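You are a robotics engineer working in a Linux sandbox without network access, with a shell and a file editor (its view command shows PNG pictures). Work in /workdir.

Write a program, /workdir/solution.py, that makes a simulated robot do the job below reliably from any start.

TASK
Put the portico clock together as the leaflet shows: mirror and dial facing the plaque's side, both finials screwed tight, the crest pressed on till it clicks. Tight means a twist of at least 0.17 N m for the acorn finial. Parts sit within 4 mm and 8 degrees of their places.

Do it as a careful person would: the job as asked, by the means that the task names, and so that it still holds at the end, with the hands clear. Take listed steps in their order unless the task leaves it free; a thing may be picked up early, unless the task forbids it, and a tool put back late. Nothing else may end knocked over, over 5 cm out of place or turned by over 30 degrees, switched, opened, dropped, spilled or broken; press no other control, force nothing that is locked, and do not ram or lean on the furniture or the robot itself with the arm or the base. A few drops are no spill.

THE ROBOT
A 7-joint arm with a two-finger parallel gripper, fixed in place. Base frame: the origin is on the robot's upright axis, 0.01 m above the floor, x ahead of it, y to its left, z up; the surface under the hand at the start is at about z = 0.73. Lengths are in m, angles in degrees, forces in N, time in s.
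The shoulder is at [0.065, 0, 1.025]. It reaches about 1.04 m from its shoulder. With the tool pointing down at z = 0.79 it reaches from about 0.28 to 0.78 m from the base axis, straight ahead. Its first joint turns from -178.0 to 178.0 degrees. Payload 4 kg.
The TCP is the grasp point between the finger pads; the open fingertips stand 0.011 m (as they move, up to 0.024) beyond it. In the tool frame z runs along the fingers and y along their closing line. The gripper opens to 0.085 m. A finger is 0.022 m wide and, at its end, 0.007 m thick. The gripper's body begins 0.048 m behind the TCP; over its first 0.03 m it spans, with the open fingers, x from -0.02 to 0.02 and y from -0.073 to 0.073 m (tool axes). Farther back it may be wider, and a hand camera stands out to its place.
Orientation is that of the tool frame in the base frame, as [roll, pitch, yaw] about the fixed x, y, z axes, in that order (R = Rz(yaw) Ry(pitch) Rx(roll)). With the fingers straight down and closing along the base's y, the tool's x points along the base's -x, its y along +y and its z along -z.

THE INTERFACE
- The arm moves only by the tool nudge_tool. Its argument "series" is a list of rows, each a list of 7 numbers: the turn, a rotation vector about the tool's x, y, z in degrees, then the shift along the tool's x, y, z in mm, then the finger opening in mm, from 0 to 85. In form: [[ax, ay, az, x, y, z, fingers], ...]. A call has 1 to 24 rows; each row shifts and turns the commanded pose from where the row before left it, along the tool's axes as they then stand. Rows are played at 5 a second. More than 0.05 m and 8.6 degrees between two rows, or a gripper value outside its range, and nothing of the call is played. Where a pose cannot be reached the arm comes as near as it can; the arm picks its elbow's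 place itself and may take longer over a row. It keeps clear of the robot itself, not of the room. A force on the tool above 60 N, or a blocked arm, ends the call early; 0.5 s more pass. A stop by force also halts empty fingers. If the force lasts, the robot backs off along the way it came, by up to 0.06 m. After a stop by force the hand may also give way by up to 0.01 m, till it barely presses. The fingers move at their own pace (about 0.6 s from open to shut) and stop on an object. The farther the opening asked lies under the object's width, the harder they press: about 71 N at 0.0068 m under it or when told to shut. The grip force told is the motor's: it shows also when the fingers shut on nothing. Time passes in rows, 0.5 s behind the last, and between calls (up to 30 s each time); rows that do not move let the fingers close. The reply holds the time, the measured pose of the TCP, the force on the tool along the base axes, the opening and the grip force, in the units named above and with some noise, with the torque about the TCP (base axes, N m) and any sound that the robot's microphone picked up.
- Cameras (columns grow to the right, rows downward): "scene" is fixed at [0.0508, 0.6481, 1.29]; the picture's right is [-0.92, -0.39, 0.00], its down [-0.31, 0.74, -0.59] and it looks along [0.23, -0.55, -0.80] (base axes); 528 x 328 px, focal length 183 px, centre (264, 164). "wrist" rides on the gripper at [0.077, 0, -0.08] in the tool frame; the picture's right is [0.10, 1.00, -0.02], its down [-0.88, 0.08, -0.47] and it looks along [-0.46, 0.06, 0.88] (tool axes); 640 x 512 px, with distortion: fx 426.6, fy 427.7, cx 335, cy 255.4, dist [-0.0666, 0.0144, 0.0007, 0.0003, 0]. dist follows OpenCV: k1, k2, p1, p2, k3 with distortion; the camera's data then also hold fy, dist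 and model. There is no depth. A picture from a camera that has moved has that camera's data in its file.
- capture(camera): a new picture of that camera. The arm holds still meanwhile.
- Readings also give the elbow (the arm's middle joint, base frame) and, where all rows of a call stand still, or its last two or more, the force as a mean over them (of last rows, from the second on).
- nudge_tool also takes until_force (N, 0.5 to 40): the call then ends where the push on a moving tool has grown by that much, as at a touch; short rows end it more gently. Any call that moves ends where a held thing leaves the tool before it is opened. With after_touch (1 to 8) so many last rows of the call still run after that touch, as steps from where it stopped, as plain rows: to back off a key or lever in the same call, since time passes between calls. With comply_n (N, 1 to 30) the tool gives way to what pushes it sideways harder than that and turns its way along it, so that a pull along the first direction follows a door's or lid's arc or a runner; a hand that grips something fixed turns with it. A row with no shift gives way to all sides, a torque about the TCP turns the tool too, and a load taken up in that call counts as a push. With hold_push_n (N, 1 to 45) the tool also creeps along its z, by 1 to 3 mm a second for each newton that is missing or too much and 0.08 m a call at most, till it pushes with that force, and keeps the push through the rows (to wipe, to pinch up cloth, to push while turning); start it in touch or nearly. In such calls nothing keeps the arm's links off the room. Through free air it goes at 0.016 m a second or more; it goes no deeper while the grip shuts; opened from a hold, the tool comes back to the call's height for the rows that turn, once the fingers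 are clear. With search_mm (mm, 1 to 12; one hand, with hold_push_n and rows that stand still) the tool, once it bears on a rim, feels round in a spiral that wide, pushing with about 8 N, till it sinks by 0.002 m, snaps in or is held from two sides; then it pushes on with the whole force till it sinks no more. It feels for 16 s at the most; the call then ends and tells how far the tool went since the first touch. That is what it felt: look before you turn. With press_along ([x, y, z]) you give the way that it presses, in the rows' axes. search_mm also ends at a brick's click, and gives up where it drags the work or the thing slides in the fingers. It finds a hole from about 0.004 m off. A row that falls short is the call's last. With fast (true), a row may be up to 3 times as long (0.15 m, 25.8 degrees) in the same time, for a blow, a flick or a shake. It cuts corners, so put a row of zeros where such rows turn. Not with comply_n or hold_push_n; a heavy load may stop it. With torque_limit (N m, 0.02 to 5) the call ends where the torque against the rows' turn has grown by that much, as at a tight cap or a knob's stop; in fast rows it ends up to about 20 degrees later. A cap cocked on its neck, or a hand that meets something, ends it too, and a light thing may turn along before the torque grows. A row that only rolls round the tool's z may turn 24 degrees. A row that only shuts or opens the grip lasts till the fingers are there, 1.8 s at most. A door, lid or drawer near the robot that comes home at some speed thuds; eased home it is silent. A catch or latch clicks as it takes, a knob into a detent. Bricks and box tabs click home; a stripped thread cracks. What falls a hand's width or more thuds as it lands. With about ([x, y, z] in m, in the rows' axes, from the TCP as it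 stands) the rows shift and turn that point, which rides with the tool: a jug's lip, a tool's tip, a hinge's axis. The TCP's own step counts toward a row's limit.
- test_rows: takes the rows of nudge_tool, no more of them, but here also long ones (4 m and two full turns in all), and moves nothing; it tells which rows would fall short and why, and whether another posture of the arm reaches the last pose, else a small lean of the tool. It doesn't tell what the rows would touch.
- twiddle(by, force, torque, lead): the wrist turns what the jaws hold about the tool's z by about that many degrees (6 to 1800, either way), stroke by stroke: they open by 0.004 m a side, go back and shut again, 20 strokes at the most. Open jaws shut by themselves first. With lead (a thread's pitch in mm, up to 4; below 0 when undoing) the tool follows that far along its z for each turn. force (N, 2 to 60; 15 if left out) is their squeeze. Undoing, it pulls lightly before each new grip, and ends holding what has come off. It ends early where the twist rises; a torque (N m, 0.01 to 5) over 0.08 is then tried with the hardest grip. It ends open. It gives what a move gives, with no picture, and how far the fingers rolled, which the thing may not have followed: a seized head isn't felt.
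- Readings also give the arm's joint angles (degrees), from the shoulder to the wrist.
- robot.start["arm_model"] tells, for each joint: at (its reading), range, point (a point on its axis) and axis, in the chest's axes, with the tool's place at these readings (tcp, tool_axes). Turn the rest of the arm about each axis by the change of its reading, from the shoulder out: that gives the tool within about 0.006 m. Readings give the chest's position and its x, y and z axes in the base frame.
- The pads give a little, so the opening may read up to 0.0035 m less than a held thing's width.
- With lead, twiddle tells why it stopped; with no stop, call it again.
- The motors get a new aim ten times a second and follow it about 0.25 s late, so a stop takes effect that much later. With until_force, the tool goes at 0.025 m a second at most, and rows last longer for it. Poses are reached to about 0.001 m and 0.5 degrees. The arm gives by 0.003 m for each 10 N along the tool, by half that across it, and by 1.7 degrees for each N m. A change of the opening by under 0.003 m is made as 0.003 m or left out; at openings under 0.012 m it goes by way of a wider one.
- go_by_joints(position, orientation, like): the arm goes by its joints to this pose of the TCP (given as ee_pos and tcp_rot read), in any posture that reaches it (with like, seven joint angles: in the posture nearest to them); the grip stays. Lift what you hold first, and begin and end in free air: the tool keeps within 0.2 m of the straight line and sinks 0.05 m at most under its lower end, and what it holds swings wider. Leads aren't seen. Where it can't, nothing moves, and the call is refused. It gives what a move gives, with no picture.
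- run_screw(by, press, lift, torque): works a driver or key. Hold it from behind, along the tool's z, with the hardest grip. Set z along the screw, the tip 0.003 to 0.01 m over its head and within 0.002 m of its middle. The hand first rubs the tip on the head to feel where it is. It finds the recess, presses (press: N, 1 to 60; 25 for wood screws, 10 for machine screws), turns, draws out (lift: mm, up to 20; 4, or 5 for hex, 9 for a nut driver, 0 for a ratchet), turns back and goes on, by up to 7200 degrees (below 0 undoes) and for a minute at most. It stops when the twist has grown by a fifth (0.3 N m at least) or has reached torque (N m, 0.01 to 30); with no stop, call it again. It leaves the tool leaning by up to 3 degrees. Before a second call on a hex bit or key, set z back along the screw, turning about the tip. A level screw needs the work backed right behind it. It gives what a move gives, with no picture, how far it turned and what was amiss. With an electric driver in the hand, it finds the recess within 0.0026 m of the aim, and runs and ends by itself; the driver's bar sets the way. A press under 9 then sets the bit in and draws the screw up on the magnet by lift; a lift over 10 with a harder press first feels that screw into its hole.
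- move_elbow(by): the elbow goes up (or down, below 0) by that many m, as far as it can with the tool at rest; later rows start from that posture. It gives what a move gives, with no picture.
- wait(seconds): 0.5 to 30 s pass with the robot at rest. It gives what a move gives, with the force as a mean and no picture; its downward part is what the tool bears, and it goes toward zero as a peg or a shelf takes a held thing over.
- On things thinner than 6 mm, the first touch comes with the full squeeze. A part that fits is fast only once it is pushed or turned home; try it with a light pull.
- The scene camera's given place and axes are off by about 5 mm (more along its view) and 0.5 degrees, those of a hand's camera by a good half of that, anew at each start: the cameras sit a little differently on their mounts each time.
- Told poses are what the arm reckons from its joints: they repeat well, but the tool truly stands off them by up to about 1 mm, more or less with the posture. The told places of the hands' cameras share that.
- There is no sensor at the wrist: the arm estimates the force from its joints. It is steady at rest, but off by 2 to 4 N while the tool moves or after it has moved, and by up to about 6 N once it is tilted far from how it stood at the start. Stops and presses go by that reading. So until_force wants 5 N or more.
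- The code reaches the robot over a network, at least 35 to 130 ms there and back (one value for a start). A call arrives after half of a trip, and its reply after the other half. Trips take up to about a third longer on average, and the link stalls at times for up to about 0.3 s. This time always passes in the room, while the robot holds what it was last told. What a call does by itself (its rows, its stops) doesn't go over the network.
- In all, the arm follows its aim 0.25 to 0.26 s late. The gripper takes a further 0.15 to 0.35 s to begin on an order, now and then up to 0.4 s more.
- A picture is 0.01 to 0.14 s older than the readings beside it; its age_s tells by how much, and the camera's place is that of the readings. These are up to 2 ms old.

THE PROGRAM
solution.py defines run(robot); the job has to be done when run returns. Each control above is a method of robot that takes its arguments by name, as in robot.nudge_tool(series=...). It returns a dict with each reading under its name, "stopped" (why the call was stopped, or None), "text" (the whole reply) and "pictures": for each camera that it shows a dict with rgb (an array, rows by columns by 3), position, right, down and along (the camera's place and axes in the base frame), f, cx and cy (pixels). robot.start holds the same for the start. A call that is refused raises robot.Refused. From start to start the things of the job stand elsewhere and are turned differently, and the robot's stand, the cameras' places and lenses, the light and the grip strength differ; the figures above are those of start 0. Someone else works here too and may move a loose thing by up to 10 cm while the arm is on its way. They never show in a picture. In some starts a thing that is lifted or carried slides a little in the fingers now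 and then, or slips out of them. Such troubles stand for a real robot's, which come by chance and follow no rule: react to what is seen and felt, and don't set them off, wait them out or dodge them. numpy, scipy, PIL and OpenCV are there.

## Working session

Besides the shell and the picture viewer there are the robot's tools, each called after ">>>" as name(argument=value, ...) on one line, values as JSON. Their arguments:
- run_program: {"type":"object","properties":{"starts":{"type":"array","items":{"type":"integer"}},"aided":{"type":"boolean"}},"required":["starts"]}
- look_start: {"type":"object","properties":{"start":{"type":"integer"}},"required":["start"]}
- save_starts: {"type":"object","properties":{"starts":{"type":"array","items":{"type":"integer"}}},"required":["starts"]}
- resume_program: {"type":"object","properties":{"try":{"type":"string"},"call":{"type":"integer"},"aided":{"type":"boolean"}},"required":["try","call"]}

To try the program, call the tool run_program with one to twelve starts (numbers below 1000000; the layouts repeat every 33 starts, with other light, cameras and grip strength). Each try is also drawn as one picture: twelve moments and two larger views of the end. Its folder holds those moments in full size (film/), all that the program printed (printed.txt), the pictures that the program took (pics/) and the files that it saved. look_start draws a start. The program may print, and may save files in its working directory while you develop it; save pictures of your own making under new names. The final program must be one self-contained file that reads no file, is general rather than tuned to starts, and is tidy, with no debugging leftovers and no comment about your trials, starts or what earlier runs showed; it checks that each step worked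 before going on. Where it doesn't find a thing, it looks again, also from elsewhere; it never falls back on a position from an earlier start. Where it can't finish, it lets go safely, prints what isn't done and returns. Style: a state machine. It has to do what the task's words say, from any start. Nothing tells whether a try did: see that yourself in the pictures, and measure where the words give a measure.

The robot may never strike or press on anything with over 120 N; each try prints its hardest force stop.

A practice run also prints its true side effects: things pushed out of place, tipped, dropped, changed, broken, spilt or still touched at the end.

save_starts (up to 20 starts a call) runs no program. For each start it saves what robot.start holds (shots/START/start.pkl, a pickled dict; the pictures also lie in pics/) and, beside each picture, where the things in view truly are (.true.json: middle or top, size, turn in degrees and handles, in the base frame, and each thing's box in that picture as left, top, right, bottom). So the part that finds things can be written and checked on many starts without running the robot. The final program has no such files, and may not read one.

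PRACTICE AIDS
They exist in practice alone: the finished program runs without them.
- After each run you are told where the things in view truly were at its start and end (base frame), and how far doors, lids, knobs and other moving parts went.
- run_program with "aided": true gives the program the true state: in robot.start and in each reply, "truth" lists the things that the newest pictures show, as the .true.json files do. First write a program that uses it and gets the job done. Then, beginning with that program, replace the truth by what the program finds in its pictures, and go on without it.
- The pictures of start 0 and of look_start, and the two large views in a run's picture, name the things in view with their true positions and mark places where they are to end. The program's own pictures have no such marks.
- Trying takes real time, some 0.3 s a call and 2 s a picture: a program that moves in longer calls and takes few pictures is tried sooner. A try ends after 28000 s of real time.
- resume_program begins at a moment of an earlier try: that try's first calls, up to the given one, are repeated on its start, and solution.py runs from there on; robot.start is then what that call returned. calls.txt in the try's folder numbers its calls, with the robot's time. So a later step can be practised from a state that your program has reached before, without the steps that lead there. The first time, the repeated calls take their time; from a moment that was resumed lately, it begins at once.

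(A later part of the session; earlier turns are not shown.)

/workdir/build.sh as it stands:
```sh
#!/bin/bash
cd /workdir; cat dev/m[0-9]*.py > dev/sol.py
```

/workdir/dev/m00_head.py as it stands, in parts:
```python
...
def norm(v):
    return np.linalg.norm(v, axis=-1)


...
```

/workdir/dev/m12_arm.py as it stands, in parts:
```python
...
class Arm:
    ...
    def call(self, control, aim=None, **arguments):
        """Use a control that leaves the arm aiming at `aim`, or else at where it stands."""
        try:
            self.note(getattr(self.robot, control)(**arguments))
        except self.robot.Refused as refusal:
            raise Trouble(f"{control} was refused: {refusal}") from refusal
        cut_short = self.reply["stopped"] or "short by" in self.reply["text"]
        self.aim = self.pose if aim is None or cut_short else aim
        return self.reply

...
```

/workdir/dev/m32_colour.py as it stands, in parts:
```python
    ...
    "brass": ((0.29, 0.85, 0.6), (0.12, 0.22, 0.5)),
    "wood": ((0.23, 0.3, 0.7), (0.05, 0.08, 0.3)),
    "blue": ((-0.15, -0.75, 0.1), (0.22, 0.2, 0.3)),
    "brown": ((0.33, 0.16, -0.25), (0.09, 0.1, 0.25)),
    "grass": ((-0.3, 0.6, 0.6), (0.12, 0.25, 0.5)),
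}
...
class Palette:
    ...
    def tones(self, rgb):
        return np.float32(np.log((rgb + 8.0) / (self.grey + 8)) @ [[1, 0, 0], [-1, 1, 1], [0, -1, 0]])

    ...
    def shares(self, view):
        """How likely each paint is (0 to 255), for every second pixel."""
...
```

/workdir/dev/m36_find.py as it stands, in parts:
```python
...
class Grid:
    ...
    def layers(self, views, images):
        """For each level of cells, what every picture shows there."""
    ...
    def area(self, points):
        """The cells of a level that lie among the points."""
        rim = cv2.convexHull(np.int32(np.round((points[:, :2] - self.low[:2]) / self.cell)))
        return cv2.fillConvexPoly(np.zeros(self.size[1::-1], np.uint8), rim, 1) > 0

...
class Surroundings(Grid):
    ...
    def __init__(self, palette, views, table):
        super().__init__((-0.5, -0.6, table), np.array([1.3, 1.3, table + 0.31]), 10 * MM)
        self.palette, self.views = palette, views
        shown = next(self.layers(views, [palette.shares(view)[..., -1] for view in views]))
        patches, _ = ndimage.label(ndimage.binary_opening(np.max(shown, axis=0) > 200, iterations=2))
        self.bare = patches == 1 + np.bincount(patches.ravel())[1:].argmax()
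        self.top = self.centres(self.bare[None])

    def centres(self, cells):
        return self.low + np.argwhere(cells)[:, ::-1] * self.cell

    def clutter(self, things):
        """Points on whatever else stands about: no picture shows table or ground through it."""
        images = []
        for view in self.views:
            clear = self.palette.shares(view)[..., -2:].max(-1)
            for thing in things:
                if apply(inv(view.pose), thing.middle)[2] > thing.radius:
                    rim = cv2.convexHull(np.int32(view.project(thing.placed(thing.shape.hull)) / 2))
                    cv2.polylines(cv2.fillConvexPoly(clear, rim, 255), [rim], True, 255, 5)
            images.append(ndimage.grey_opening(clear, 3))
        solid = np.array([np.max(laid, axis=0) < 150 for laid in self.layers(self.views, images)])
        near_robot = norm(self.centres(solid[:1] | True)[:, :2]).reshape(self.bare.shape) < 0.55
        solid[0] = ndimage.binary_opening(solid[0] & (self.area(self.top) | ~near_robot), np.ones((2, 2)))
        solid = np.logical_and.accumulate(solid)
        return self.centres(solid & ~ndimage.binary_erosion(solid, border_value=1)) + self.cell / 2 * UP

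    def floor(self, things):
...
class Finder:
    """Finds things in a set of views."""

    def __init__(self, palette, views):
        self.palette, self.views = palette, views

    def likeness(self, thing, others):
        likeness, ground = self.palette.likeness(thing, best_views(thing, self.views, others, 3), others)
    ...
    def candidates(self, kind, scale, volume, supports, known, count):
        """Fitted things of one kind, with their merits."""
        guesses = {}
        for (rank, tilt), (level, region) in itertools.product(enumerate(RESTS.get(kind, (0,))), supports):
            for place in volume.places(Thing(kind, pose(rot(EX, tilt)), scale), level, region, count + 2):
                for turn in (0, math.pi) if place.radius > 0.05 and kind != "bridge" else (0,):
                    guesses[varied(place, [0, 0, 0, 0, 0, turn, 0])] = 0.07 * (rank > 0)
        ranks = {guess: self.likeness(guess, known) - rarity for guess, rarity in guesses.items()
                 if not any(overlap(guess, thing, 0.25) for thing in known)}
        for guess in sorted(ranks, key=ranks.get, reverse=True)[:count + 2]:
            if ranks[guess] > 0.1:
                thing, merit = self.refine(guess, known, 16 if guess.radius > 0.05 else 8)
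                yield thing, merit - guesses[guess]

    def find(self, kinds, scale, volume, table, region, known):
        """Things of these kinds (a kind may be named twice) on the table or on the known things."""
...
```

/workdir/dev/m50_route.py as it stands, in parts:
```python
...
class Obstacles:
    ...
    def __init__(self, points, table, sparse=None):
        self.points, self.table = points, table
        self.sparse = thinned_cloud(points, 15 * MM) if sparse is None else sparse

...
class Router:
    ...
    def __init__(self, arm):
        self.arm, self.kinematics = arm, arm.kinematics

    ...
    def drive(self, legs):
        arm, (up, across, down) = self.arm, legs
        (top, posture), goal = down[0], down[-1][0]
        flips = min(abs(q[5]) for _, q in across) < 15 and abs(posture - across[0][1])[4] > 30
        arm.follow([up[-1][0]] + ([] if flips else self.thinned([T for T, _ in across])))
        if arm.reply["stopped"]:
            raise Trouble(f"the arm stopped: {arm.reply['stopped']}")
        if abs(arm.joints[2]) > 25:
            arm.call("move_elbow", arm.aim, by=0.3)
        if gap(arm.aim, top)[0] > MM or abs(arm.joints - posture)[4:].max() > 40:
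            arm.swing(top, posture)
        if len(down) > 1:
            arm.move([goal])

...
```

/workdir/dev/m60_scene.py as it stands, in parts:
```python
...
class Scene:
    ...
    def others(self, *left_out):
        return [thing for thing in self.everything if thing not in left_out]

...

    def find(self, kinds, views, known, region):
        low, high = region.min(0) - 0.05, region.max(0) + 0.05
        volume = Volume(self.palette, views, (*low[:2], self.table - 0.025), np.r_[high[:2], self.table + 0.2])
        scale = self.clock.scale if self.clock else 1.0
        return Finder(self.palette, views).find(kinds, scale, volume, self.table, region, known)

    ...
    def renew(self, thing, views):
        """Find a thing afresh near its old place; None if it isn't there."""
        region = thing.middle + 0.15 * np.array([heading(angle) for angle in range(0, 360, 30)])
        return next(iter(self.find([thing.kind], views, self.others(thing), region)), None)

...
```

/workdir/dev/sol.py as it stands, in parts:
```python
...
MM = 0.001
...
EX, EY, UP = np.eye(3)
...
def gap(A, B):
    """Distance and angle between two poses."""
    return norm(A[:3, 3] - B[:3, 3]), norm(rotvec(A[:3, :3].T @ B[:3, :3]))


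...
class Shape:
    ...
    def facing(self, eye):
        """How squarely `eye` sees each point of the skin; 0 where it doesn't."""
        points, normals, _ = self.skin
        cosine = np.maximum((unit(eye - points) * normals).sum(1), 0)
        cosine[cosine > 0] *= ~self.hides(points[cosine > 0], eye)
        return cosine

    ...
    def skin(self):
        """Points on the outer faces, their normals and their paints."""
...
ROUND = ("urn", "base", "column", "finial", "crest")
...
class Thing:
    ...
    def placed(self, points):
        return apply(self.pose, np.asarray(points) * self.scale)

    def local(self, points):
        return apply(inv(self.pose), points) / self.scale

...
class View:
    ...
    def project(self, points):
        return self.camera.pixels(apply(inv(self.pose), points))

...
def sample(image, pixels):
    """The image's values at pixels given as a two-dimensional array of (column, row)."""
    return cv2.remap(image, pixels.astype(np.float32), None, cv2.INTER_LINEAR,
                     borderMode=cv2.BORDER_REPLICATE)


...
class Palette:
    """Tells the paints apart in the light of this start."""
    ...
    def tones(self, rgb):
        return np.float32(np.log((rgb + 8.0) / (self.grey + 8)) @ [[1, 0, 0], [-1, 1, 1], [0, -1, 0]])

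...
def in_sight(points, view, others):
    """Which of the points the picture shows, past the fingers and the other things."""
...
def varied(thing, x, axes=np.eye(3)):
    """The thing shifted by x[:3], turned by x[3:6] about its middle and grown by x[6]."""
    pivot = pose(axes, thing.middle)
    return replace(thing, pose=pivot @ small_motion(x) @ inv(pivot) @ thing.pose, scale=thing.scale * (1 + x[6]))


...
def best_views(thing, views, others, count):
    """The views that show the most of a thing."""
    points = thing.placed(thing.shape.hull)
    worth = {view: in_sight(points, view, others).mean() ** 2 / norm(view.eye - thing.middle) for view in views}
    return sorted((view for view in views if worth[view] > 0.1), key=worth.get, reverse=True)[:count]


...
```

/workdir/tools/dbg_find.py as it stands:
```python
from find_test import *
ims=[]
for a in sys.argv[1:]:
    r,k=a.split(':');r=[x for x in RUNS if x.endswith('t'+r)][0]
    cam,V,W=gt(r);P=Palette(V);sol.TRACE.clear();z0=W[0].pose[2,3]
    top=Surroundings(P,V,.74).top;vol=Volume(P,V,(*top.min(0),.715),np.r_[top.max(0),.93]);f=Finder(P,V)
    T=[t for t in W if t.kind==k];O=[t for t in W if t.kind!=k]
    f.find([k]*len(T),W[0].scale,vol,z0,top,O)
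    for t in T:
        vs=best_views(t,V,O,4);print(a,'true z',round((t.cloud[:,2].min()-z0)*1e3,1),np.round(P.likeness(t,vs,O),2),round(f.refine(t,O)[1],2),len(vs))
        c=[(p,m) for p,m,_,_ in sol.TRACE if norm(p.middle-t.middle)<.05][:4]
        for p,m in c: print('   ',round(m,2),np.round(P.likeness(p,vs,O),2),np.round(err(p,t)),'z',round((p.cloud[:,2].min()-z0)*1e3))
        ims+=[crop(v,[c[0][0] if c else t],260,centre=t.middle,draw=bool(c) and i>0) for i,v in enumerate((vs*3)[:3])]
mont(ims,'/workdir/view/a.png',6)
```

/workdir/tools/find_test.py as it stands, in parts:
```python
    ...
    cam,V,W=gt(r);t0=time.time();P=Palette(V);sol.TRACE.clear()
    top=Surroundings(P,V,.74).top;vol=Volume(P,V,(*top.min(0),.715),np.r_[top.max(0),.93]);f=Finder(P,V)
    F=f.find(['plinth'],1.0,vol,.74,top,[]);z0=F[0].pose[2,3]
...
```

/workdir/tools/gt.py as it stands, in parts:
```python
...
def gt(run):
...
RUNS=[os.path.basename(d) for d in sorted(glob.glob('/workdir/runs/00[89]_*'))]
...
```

View /workdir/view/a.png

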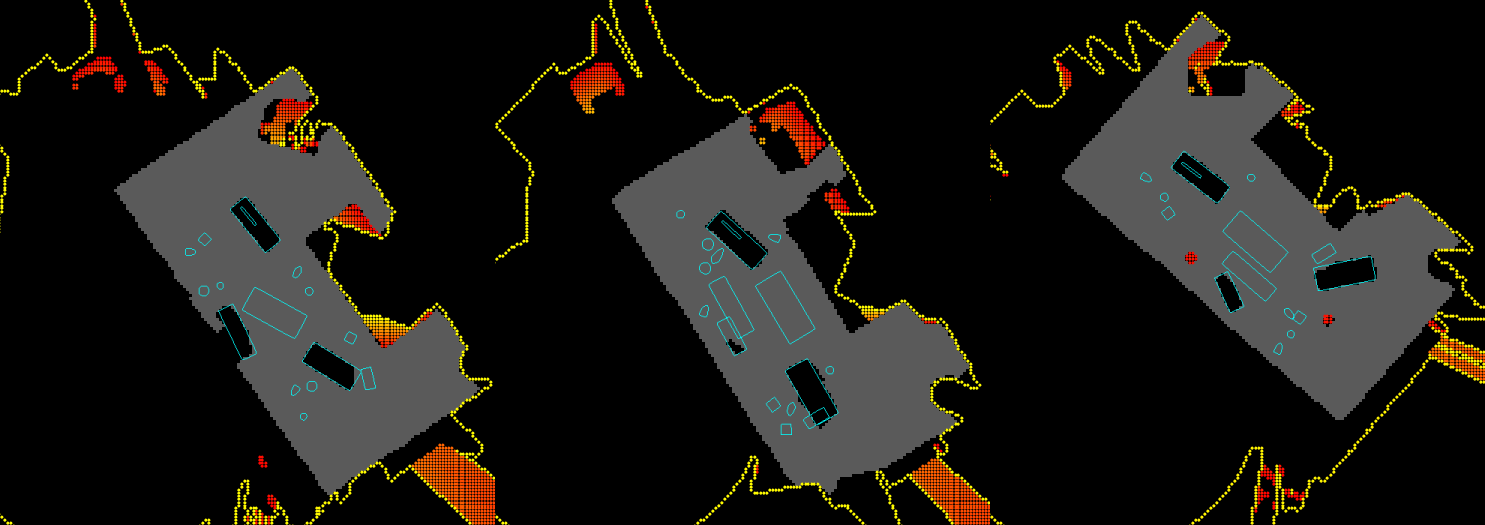

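```bash
cd /workdir/tools && sed -i 's/top.min(0)/top.min(0)[:2]/; s/top.max(0)/top.max(0)[:2]/' find_test.py dbg_find.py; export OMP_NUM_THREADS=1; python3 dbg_find.py 131:base 131:crest 103:mirror | grep -v plin0; cat > /tmp/a.py <<'E'
import sys;sys.path.insert(0,'/workdir/tools')
from gt import *
for r in RUNS:
    cam,V,W=gt(r);P=Palette(V);o=[]
    for k in ('base','capital','finial','drum','mirror holder','movement holder'):
        t=[t for t in W if t.kind==k][0];X=[]
        for v in best_views(t,V,[],4):
            p=t.placed(t.shape.skin[0][(t.shape.facing(t.local(v.eye))>.6)&np.isin(t.shape.skin[2],('brass','wood'))]);p=p[in_sight(p,v,[w for w in W if w is not t])]
            if len(p): X.append(P.tones(sample(v.rgb,v.project(p)[None])[0]))
        o.append(k[:4]+str(np.median(np.concatenate(X),0)[:2]))
    print(r[-3:],*o)
E
python3 /tmp/a.py | grep -v plin0
```

```text
131:base true z 0.3 [0.31 0.84] 0.43 4
131:base true z 0.1 [0.38 0.76] 0.47 4
    0.47 [0.37 0.77] [0. 0.] z 0
131:crest true z -0.8 [0.71 0.88] 0.69 4
    0.69 [0.73 0.88] [1. 0.] z 0
    0.34 [0.38 0.71] [12. 83.] z 0
103:mirror true z 15.8 [0.46 0.81] 0.58 4
    0.57 [0.46 0.81] [0. 0.] z 16
    0.55 [0.46 0.81] [1. 0.] z 15
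    0.37 [0.39 0.8 ] [16.  0.] z 0
    0.34 [0.38 0.89] [25. 29.] z 0
t66 base[0.25 0.46] capi[0.27 0.7 ] fini[0.32 0.75] drum[0.33 0.69] mirr[0.19 0.35] move[0.18 0.37]
t67 base[0.18 0.78] capi[0.2  1.13] fini[0.2  0.77] drum[0.24 1.08] mirr[0.23 0.33] move[0.22 0.34]
t68 base[0.28 0.8 ] capi[0.34 1.05] fini[0.21 1.32] drum[0.29 1.24] mirr[0.24 0.33] move[0.23 0.34]
t70 base[0.18 0.88] capi[0.19 1.14] fini[0.19 0.88] drum[0.22 1.17] mirr[0.25 0.23] move[0.25 0.25]
t71 base[0.15 1.19] capi[0.26 1.09] fini[0.31 1.59] drum[0.24 0.97] mirr[0.18 0.33] move[0.17 0.34]
t73 base[0.3  0.85] capi[0.21 0.98] fini[0.19 0.93] drum[0.23 1.28] mirr[0.23 0.28] move[0.23 0.3 ]
t74 base[0.26 0.66] capi[0.28 0.92] fini[0.25 0.8 ] drum[0.31 0.91] mirr[0.17 0.31] move[0.15 0.32]
t83 base[0.17 0.92] capi[0.21 0.85] fini[0.29 0.97] drum[0.19 0.76] mirr[0.27 0.16] move[0.26 0.18]
t89 base[0.17 0.84] capi[0.16 0.99] fini[0.4  0.82] drum[0.26 1.21] mirr[0.26 0.26] move[0.26 0.27]
t91 base[0.17 0.95] capi[0.33 1.09] fini[0.25 1.26] drum[0.29 0.72] mirr[0.24 0.29] move[0.23 0.3 ]
t94 base[0.19 0.72] capi[0.25 0.6 ] fini[0.23 0.83] drum[0.24 0.67] mirr[0.27 0.36] move[0.27 0.35]
t98 base[0.26 0.54] capi[0.2  0.82] fini[0.17 0.78] drum[0.22 1.09] mirr[0.21 0.26] move[0.22 0.27]
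100 base[0.32 0.81] capi[0.2  0.67] fini[0.25 0.72] drum[0.31 0.6 ] mirr[0.22 0.32] move[0.2  0.34]
103 base[0.34 1.06] capi[0.2  1.18] fini[0.28 0.71] drum[0.26 0.97] mirr[0.2  0.51] move[0.19 0.48]
131 base[0.21 1.71] capi[0.19 1.08] fini[0.28 0.58] drum[0.26 1.11] mirr[0.22 0.28] move[0.2  0.29]
```

```bash
cd /workdir && python3 - <<'E'
p='dev/m32_colour.py';s=open(p).read()
s=s.replace("        return np.float32(np.log((rgb + 8.0) / (self.grey + 8)) @ [[1, 0, 0], [-1, 1, 1], [0, -1, 0]])","        tones = np.log((rgb + 8.0) / (self.grey + 8)) @ [[1, 0, 0], [-1, 1, 1], [0, -1, 0]]\n        return np.float32(tones.clip([-0.6, -1, -3], [1.4, 1.05, 3]))")
s=s.replace('"grass": ((-0.3, 0.6, 0.6), (0.12, 0.25, 0.5))','"grass": ((-0.3, 0.65, 0.6), (0.12, 0.2, 0.5))').replace('"wood": ((0.23, 0.3, 0.7), (0.05, 0.08, 0.3))','"wood": ((0.22, 0.31, 0.7), (0.05, 0.09, 0.3))')
open(p,'w').write(s)
p='dev/m36_find.py';s=open(p).read()
s=s.replace('''            clear = self.palette.shares(view)[..., -2:].max(-1)
''','''            clear = self.palette.shares(view)[..., -1].copy()
''').replace("no picture shows table or ground through it","no picture shows the table through it")
s=s.replace('''        near_robot = norm(self.centres(solid[:1] | True)[:, :2]).reshape(self.bare.shape) < 0.55
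        solid[0] = ndimage.binary_opening(solid[0] & (self.area(self.top) | ~near_robot), np.ones((2, 2)))
        solid = np.logical_and.accumulate(solid)
        return self.centres(solid & ~ndimage.binary_erosion(solid, border_value=1)) + self.cell / 2 * UP
''','''        away = norm(self.centres(solid[:1] | True)[:, :2]).reshape(self.bare.shape)
        on_table = self.area(self.top) & ~self.lawn
        solid[0] = ndimage.binary_opening(solid[0] & (on_table | (away > 0.85)) & (away < 1.15), np.ones((2, 2)))
        solid = np.logical_and.accumulate(solid)
        return self.centres(solid & ~ndimage.binary_erosion(np.r_[solid[:1], solid])[1:]) + self.cell / 2 * UP
''')
s=s.replace('''        shown = next(self.layers(views, [palette.shares(view)[..., -1] for view in views]))
        patches, _ = ndimage.label(ndimage.binary_opening(np.max(shown, axis=0) > 200, iterations=2))
''','''        shown = np.max(next(self.layers(views, [palette.shares(view)[..., -2:].copy() for view in views])), axis=0) > 200
        self.lawn = ndimage.binary_dilation(shown[..., 0])
        patches, _ = ndimage.label(ndimage.binary_opening(shown[..., 1], iterations=2))
''')
s=s.replace('''for turn in (0, math.pi) if place.radius > 0.05 and kind != "bridge" else (0,):''','''for turn in (0,) if kind in (*ROUND, "capital", "bridge") and tilt % 180 == 0 else (0, math.pi):''')
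s=s.replace('''    def __init__(self, palette, views):
        self.palette, self.views = palette, views

    def likeness''','''    def __init__(self, palette, views, hints=()):
        self.palette, self.views, self.hints = palette, views, hints

    def likeness''').replace("        guesses = {}\n","        guesses = {hint: 0 for hint in self.hints if hint.kind == kind}\n")
open(p,'w').write(s)
p='dev/m60_scene.py';s=open(p).read()
s=s.replace("def find(self, kinds, views, known, region):","def find(self, kinds, views, known, region, hints=()):").replace("Finder(self.palette, views).find","Finder(self.palette, views, hints).find")
s=s.replace("        return next(iter(self.find([thing.kind], views, self.others(thing), region)), None)","        hints = [thing, varied(thing, [0, 0, 0, 0, 0, math.pi, 0])]\n        return next(iter(self.find([thing.kind], views, self.others(thing), region, hints)), None)")
open(p,'w').write(s)
p='dev/m12_arm.py';s=open(p).read()
s=s.replace('"short by" in self.reply["text"]','"out of reach" in self.reply["text"]')
open(p,'w').write(s)
p='dev/m50_route.py';s=open(p).read()
s=s.replace('''        if abs(arm.joints[2]) > 25:
            arm.call("move_elbow", arm.aim, by=0.3)
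        if gap(arm.aim, top)[0] > MM or abs(arm.joints - posture)[4:].max() > 40:''','''        if gap(arm.aim, top)[0] > MM or abs(arm.joints - posture).max() > 35:''')
open(p,'w').write(s)
E
./build.sh; grep -h -o 'out of reach[^|]*' runs/00[4-7]*/log.txt runs/00[2-7]*/printed.txt | sort | uniq -c | sort -rn | head -5; grep -h -o '[^|]*short[^|]*' runs/00[4-7]*/log.txt runs/00[2-7]*/printed.txt | cut -c1-300| head -3; grep -h REFUSED runs/00*/log.txt | cut -c1-300 | head -3
```

```text
     20 out of reach
      2 out of reach,approached as far as the arm can: row 1 (row 1: the arm would meet the robot's body; short by 0.019 m and 6.0 degrees)
      1 out of reach,approached as far as the arm can: row 9 (row 9: the arm would meet the robot's body; short by 0.014 m and 5.0 degrees)
      1 out of reach,approached as far as the arm can: row 6 (row 6: the arm would meet the robot's body; short by 0.021 m and 7.0 degrees)
      1 out of reach,approached as far as the arm can: row 6 (row 6: the arm would meet the robot's body; short by 0.018 m and 0.0 degrees)
  #115 nudge24  t228.2/150 p[0.0442,0.1046,0.8523] F[0.1,0.3,2.1] w85.0/0 q[64,41,27,137,-28,65,-27] out of reach,approached as far as the arm can: row 9 (row 9: the arm would meet the robot's body; short by 0.014 m and 5.0 degrees)
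  #116 nudge24  t229.0/151 p[0.0442,0.1049,0.8523] F[0.4,0.4,0.5] w85.0/0 q[65,41,27,136,-28,65,-27] out of reach,approached as far as the arm can: row 1 (row 1: the arm would meet the robot's body; short by 0.009 m and 7.0 degrees)
  #117 nudge3  t232.0/153 p[0.0433,0.1041,0.9208] F[2.3,0.2,2.0] w85.0/0 q[98,58,88,136,-25,98,9] out of reach,approached as far as the arm can: row 2 (row 2: the arm would meet the robot's body; short by 0.018 m and 0.0 degrees)
  REFUSED go_by_joints it found no way there; nothing moved
  REFUSED go_by_joints it found no way there; nothing moved
  REFUSED go_by_joints it found no way there; nothing moved
```

```bash
cd /workdir && ls dev tools runs && wc -l dev/*.py && cat build.sh solution.py
```

```text
dev:
__pycache__
ba_test.py
devlog.py
m00_head.py
m10_kin.py
m12_arm.py
m20_shapes.py
m22_parts.py
m30_camera.py
m32_colour.py
m34_fit.py
m36_find.py
m50_route.py
m52_grasp.py
m60_scene.py
sol.py
x0.py

runs:
002_start1
004_start4
005_start4
006_start3
006_start5
007_start24
007_start3
007_start4
008_start66
008_start67
008_start68
008_start70
008_start71
008_start73
008_start74
008_start83
008_start89
008_start91
008_start94
008_start98
009_start100
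009_start103
009_start131

tools:
closeups_solution.py
colours.py
cover.py
cover2.py
dbg_find.py
dimfit.py
dims.json
feas.py
find_test.py
gt.py
lay.py
mont.py
off.py
params.py
plan_test.py
scene_view.py
truth.py
    54 dev/ba_test.py
    29 dev/devlog.py
    90 dev/m00_head.py
    67 dev/m10_kin.py
    67 dev/m12_arm.py
   209 dev/m20_shapes.py
   123 dev/m22_parts.py
   129 dev/m30_camera.py
    73 dev/m32_colour.py
    84 dev/m34_fit.py
   216 dev/m36_find.py
   158 dev/m50_route.py
   177 dev/m52_grasp.py
   145 dev/m60_scene.py
  1538 dev/sol.py
    22 dev/x0.py
  3181 total
#!/bin/bash
cd /workdir; cat dev/m[0-9]*.py > dev/sol.py
import sys,os;os.environ['OMP_NUM_THREADS']=os.environ['OPENBLAS_NUM_THREADS']='1';sys.path.insert(0,'/workdir/dev');sys.path.insert(0,'/workdir/tools')
from sol import *
from devlog import *
import pickle
def run(robot):
    cv2.setNumThreads(1)
    robot=Logged(robot); arm=Arm(robot); sc=Scene(arm)
    sc.survey([s.kind for g in LEAFLET for s in g],0)
    pickle.dump((sc.camera.error,[(t.kind,t.pose,t.scale) for t in sc.everything],sc.clutter,sc.floor),open('scene.pk','wb'))
    log([t.kind for t in sc.things])
    for k in ('mirror','finial','drum','crest'):
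        for t in [t for t in sc.things if t.kind==k][:1]:
            log('LOOK',k,0);n=sc.locate(t);log('located',k,n and show(inv(t.pose)@n.pose))
```

```bash
cd /workdir && cat dev/m00_head.py dev/m10_kin.py dev/m12_arm.py dev/devlog.py
```

```text
"""Assemble the portico clock."""
import copy
import functools
import itertools
import math
from dataclasses import dataclass, replace

import cv2
import numpy as np
from scipy import ndimage
from scipy.spatial import ConvexHull, cKDTree
from scipy.spatial.transform import Rotation
from devlog import log, show  #DEV

MM = 0.001
WIDE = 85 * MM
EX, EY, UP = np.eye(3)


# ------------------------------------------------------------------------------------------------
# Poses (4 x 4 matrices, metres; angles in degrees)
# ------------------------------------------------------------------------------------------------
def norm(v):
    return np.linalg.norm(v, axis=-1)


def unit(v):
    v = np.asarray(v, float)
    return v / np.maximum(norm(v), 1e-12)[..., None]


def rot(axis, angle):
    return Rotation.from_rotvec(unit(axis) * math.radians(angle)).as_matrix()


def rotvec(R):
    return Rotation.from_matrix(R).as_rotvec(degrees=True)


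def pose(R=None, p=(0, 0, 0)):
    T = np.eye(4)
    if R is not None:
        T[:3, :3] = R
    T[:3, 3] = p
    return T


def inv(T):
    return pose(T[:3, :3].T, -T[:3, :3].T @ T[:3, 3])


def apply(T, points):
    return np.asarray(points) @ T[:3, :3].T + T[:3, 3]


def shifted(T, by):
    return pose(T[:3, :3], T[:3, 3] + by)


def small_motion(x):
    """The pose of a shift x[:3] and a rotation vector x[3:6] (radians)."""
    return pose(Rotation.from_rotvec(x[3:6]).as_matrix(), x[:3])


def gap(A, B):
    """Distance and angle between two poses."""
    return norm(A[:3, 3] - B[:3, 3]), norm(rotvec(A[:3, :3].T @ B[:3, :3]))


def blend(A, B, t):
    turn = Rotation.from_rotvec(t * rotvec(A[:3, :3].T @ B[:3, :3]), degrees=True)
    return pose(A[:3, :3] @ turn.as_matrix(), A[:3, 3] + t * (B[:3, 3] - A[:3, 3]))


def heading(angle):
    return np.array([math.cos(math.radians(angle)), math.sin(math.radians(angle)), 0.0])


def bearing(v):
    return math.degrees(math.atan2(v[1], v[0]))


def angle_between(a, b):
    return math.degrees(math.acos(np.clip(unit(a) @ unit(b), -1, 1)))


def wrap(angle):
    return (angle + 180) % 360 - 180


# ------------------------------------------------------------------------------------------------
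# Arm
# ------------------------------------------------------------------------------------------------
class Kinematics:
    """The arm as shoulder, elbow and wrist: close enough to choose postures and foresee paths."""

    AXES = ((2, 1), (1, 1), (2, -1), (1, 1), (2, -1), (1, 1), (2, -1))
    MIN_BEND = 20

    def __init__(self, start):
        model = start["arm_model"]
        points = np.array(model["point"]) + start["chest position"]
        self.shoulder = np.array([points[0, 0], points[0, 1], points[1, 2]])
        self.upper = norm(points[3] - points[1])
        self.fore = norm(points[5] - points[3])
        self.hand = norm(np.add(model["tcp"], start["chest position"]) - points[5])
        self.low, self.high = np.array(model["range"]).T + [[6], [-6]]
        self.low[3] = self.MIN_BEND
        self.flange = np.eye(3)
        twist = self.forward(model["at"])[0][:3, :3].T @ np.array(model["tool_axes"]).T
        self.flange = rot(UP, 90 * round(bearing(twist[:, 0]) / 90))

    @classmethod
    def joint(cls, index, angle):
        axis, sign = cls.AXES[index]
        c, s = math.cos(math.radians(angle)), math.sin(math.radians(sign * angle))
        return np.array([[c, -s, 0], [s, c, 0], [0, 0, 1]] if axis == 2 else
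                        [[c, 0, s], [0, 1, 0], [-s, 0, c]])

    def forward(self, q):
        """Tool pose, elbow and wrist at these joint angles."""
        R = self.joint(0, q[0]) @ self.joint(1, q[1])
        elbow = self.shoulder + self.upper * R[:, 2]
        R = R @ self.joint(2, q[2]) @ self.joint(3, q[3])
        wrist = elbow + self.fore * R[:, 2]
        R = R @ self.joint(4, q[4]) @ self.joint(5, q[5]) @ self.joint(6, q[6])
        return pose(R @ self.flange, wrist + self.hand * R[:, 2]), elbow, wrist

    def postures(self, T):
        """The joint angles, elbow up, that put the tool at T."""
        w = T[:3, 3] - self.hand * T[:3, 2] - self.shoulder
        out, reach = math.hypot(w[0], w[1]), math.hypot(*w)
        cosine = (reach ** 2 - self.upper ** 2 - self.fore ** 2) / (2 * self.upper * self.fore)
        if abs(cosine) > 1 or out < 0.2:
            return []
        bend = math.acos(cosine)
        lean = math.atan2(out, w[2]) - math.asin(self.fore * math.sin(bend) / reach)
        R = (self.joint(0, bearing(w)) @ self.joint(1, math.degrees(lean + bend))).T
        R = R @ T[:3, :3] @ self.flange.T
        found = []
        for side in (1, -1):
            q5, q6 = -bearing(side * R[:, 2]), side * math.degrees(math.acos(min(R[2, 2], 1)))
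            q7 = -bearing((self.joint(4, q5) @ self.joint(5, q6)).T @ R[:, 0])
            q = np.array([bearing(w), math.degrees(lean), 0, math.degrees(bend), q5, q6, q7])
            if (q > self.low).all() and (q < self.high).all():
                found.append(q)
        return sorted(found, key=lambda q: abs(q[4]))

    def strain(self, q):
        """A cost for postures near the joints' ends, with a wrung wrist or a low elbow."""
        spare = np.minimum(q - self.low, self.high - q)
        return np.maximum(1 - spare / 20, 0).sum() + abs(q[4]) / 120 + max(q[1] - 70, 0) / 20

    def outreach(self, points):
        return norm((points - self.shoulder)[..., :2])


class Trouble(Exception):
    """A step went otherwise than planned."""


class Arm:
    """Moves in base coordinates, and the latest readings."""

    def __init__(self, robot):
        self.robot = robot
        self.kinematics = Kinematics(robot.start)
        self.opening = WIDE
        self.note(robot.start)
        self.aim = self.pose

    def note(self, reply):
        self.reply = reply
        self.pose = pose(Rotation.from_euler("xyz", reply["tcp_rot"], degrees=True).as_matrix(),
                         reply["ee_pos"])
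        self.joints = np.array(reply["joint angles"])
        self.force = np.array(reply.get("mean force", reply["contact_force"]))
        self.width = reply["grip_width"]

    def call(self, control, aim=None, **arguments):
        """Use a control that leaves the arm aiming at `aim`, or else at where it stands."""
        try:
            self.note(getattr(self.robot, control)(**arguments))
        except self.robot.Refused as refusal:
            raise Trouble(f"{control} was refused: {refusal}") from refusal
        cut_short = self.reply["stopped"] or "out of reach" in self.reply["text"]
        self.aim = self.pose if aim is None or cut_short else aim
        return self.reply

    def follow(self, path, step=45 * MM, rest=0, **options):
        """Move through the poses in straight lines; tell whether nothing stopped the arm."""
        poses = [self.aim]
        for goal in path:
            origin = poses[-1]
            distance, angle = gap(origin, goal)
            count = int(max(distance / step, angle / 8.4)) + 1
            poses += [blend(origin, goal, (i + 1) / count) for i in range(count)]
        poses += poses[-1:] * rest
        while len(poses) > 1:
            steps = [inv(A) @ B for A, B in itertools.pairwise(poses[:25])]
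            rows = [np.r_[rotvec(D[:3, :3]), D[:3, 3] / MM, self.opening / MM].round(4).tolist()
                    for D in steps]
            poses = poses[len(rows):]
            self.call("nudge_tool", poses[0], series=rows, **options)
            if self.aim is not poses[0]:
                return False
        return True

    def move(self, path, **options):
        if not self.follow(path, **options):
            raise Trouble(f"the arm stopped: {self.reply['stopped'] or 'out of reach'}")

    def swing(self, T, joints):
        angles = Rotation.from_matrix(T[:3, :3]).as_euler("xyz", degrees=True)
        self.call("go_by_joints", T, position=T[:3, 3].tolist(), orientation=angles.tolist(),
                  like=joints.tolist())
        if self.reply["stopped"]:
            raise Trouble(f"the arm stopped: {self.reply['stopped']}")

    def set_fingers(self, opening):
        self.opening = float(np.clip(opening, 0, WIDE))
        self.follow([], rest=2)


"""development wrapper: logs calls and keeps the pictures"""
import pickle,time,numpy as np
T0=time.time();F=None
def log(*a):
    global F
    if F is None: F=open('log.txt','w')
    print(*a,file=F,flush=True)
class Logged:
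    def __init__(s,robot): s.r=robot;s.start=robot.start;s.Refused=robot.Refused;s.n=0;s.last=robot.start;s.truth=robot.start.get('truth');s.vf=open('views.pk','wb');s.npic=0
    def __getattr__(s,name):
        def f(**k):
            try: r=getattr(s.r,name)(**k)
            except s.Refused as e: log('  REFUSED',name,e); raise
            s.n+=1
            if 'truth' in r: s.truth=r['truth']
            if name=='capture':
                pickle.dump((s.n,{a:b for a,b in r['pictures'][k['camera']].items() if a!='rgb'},{a:b for a,b in s.last.items() if a not in('pictures','truth')},r.get('truth')),s.vf);s.vf.flush()
                log(f'  #{s.n} capture v{s.npic}');s.npic+=1
            elif 'ee_pos' in r:
                s.last=r
                skip=('time_s','ee_pos','tcp_rot','contact_force','moment','grip_width','grasp_force','joint angles','elbow','joints allow','chest','mean force')
                extra=' | '.join(l for l in r['text'].split('\n') if not l.startswith(skip))
                o={a:(np.round(b,2).tolist()) for a,b in k.items() if a not in('series','position','orientation','like')}
                log(f"  #{s.n} {name[:5]}{len(k.get('series',[])) or ''} {o or ''} t{r['time_s']}/{time.time()-T0:.0f} p{r['ee_pos']} F{r.get('mean force',r['contact_force'])} w{r['grip_width']*1000:.1f}/{r['grasp_force']:.0f} q{np.round(r['joint angles']).astype(int).tolist()} {extra}".replace(', ',','))
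            return r
        return f
def show(E):
    from scipy.spatial.transform import Rotation
    return str(np.r_[E[:3,3]*1e3,Rotation.from_matrix(E[:3,:3]).as_rotvec(degrees=True)].round(1).tolist()).replace(' ','')
```

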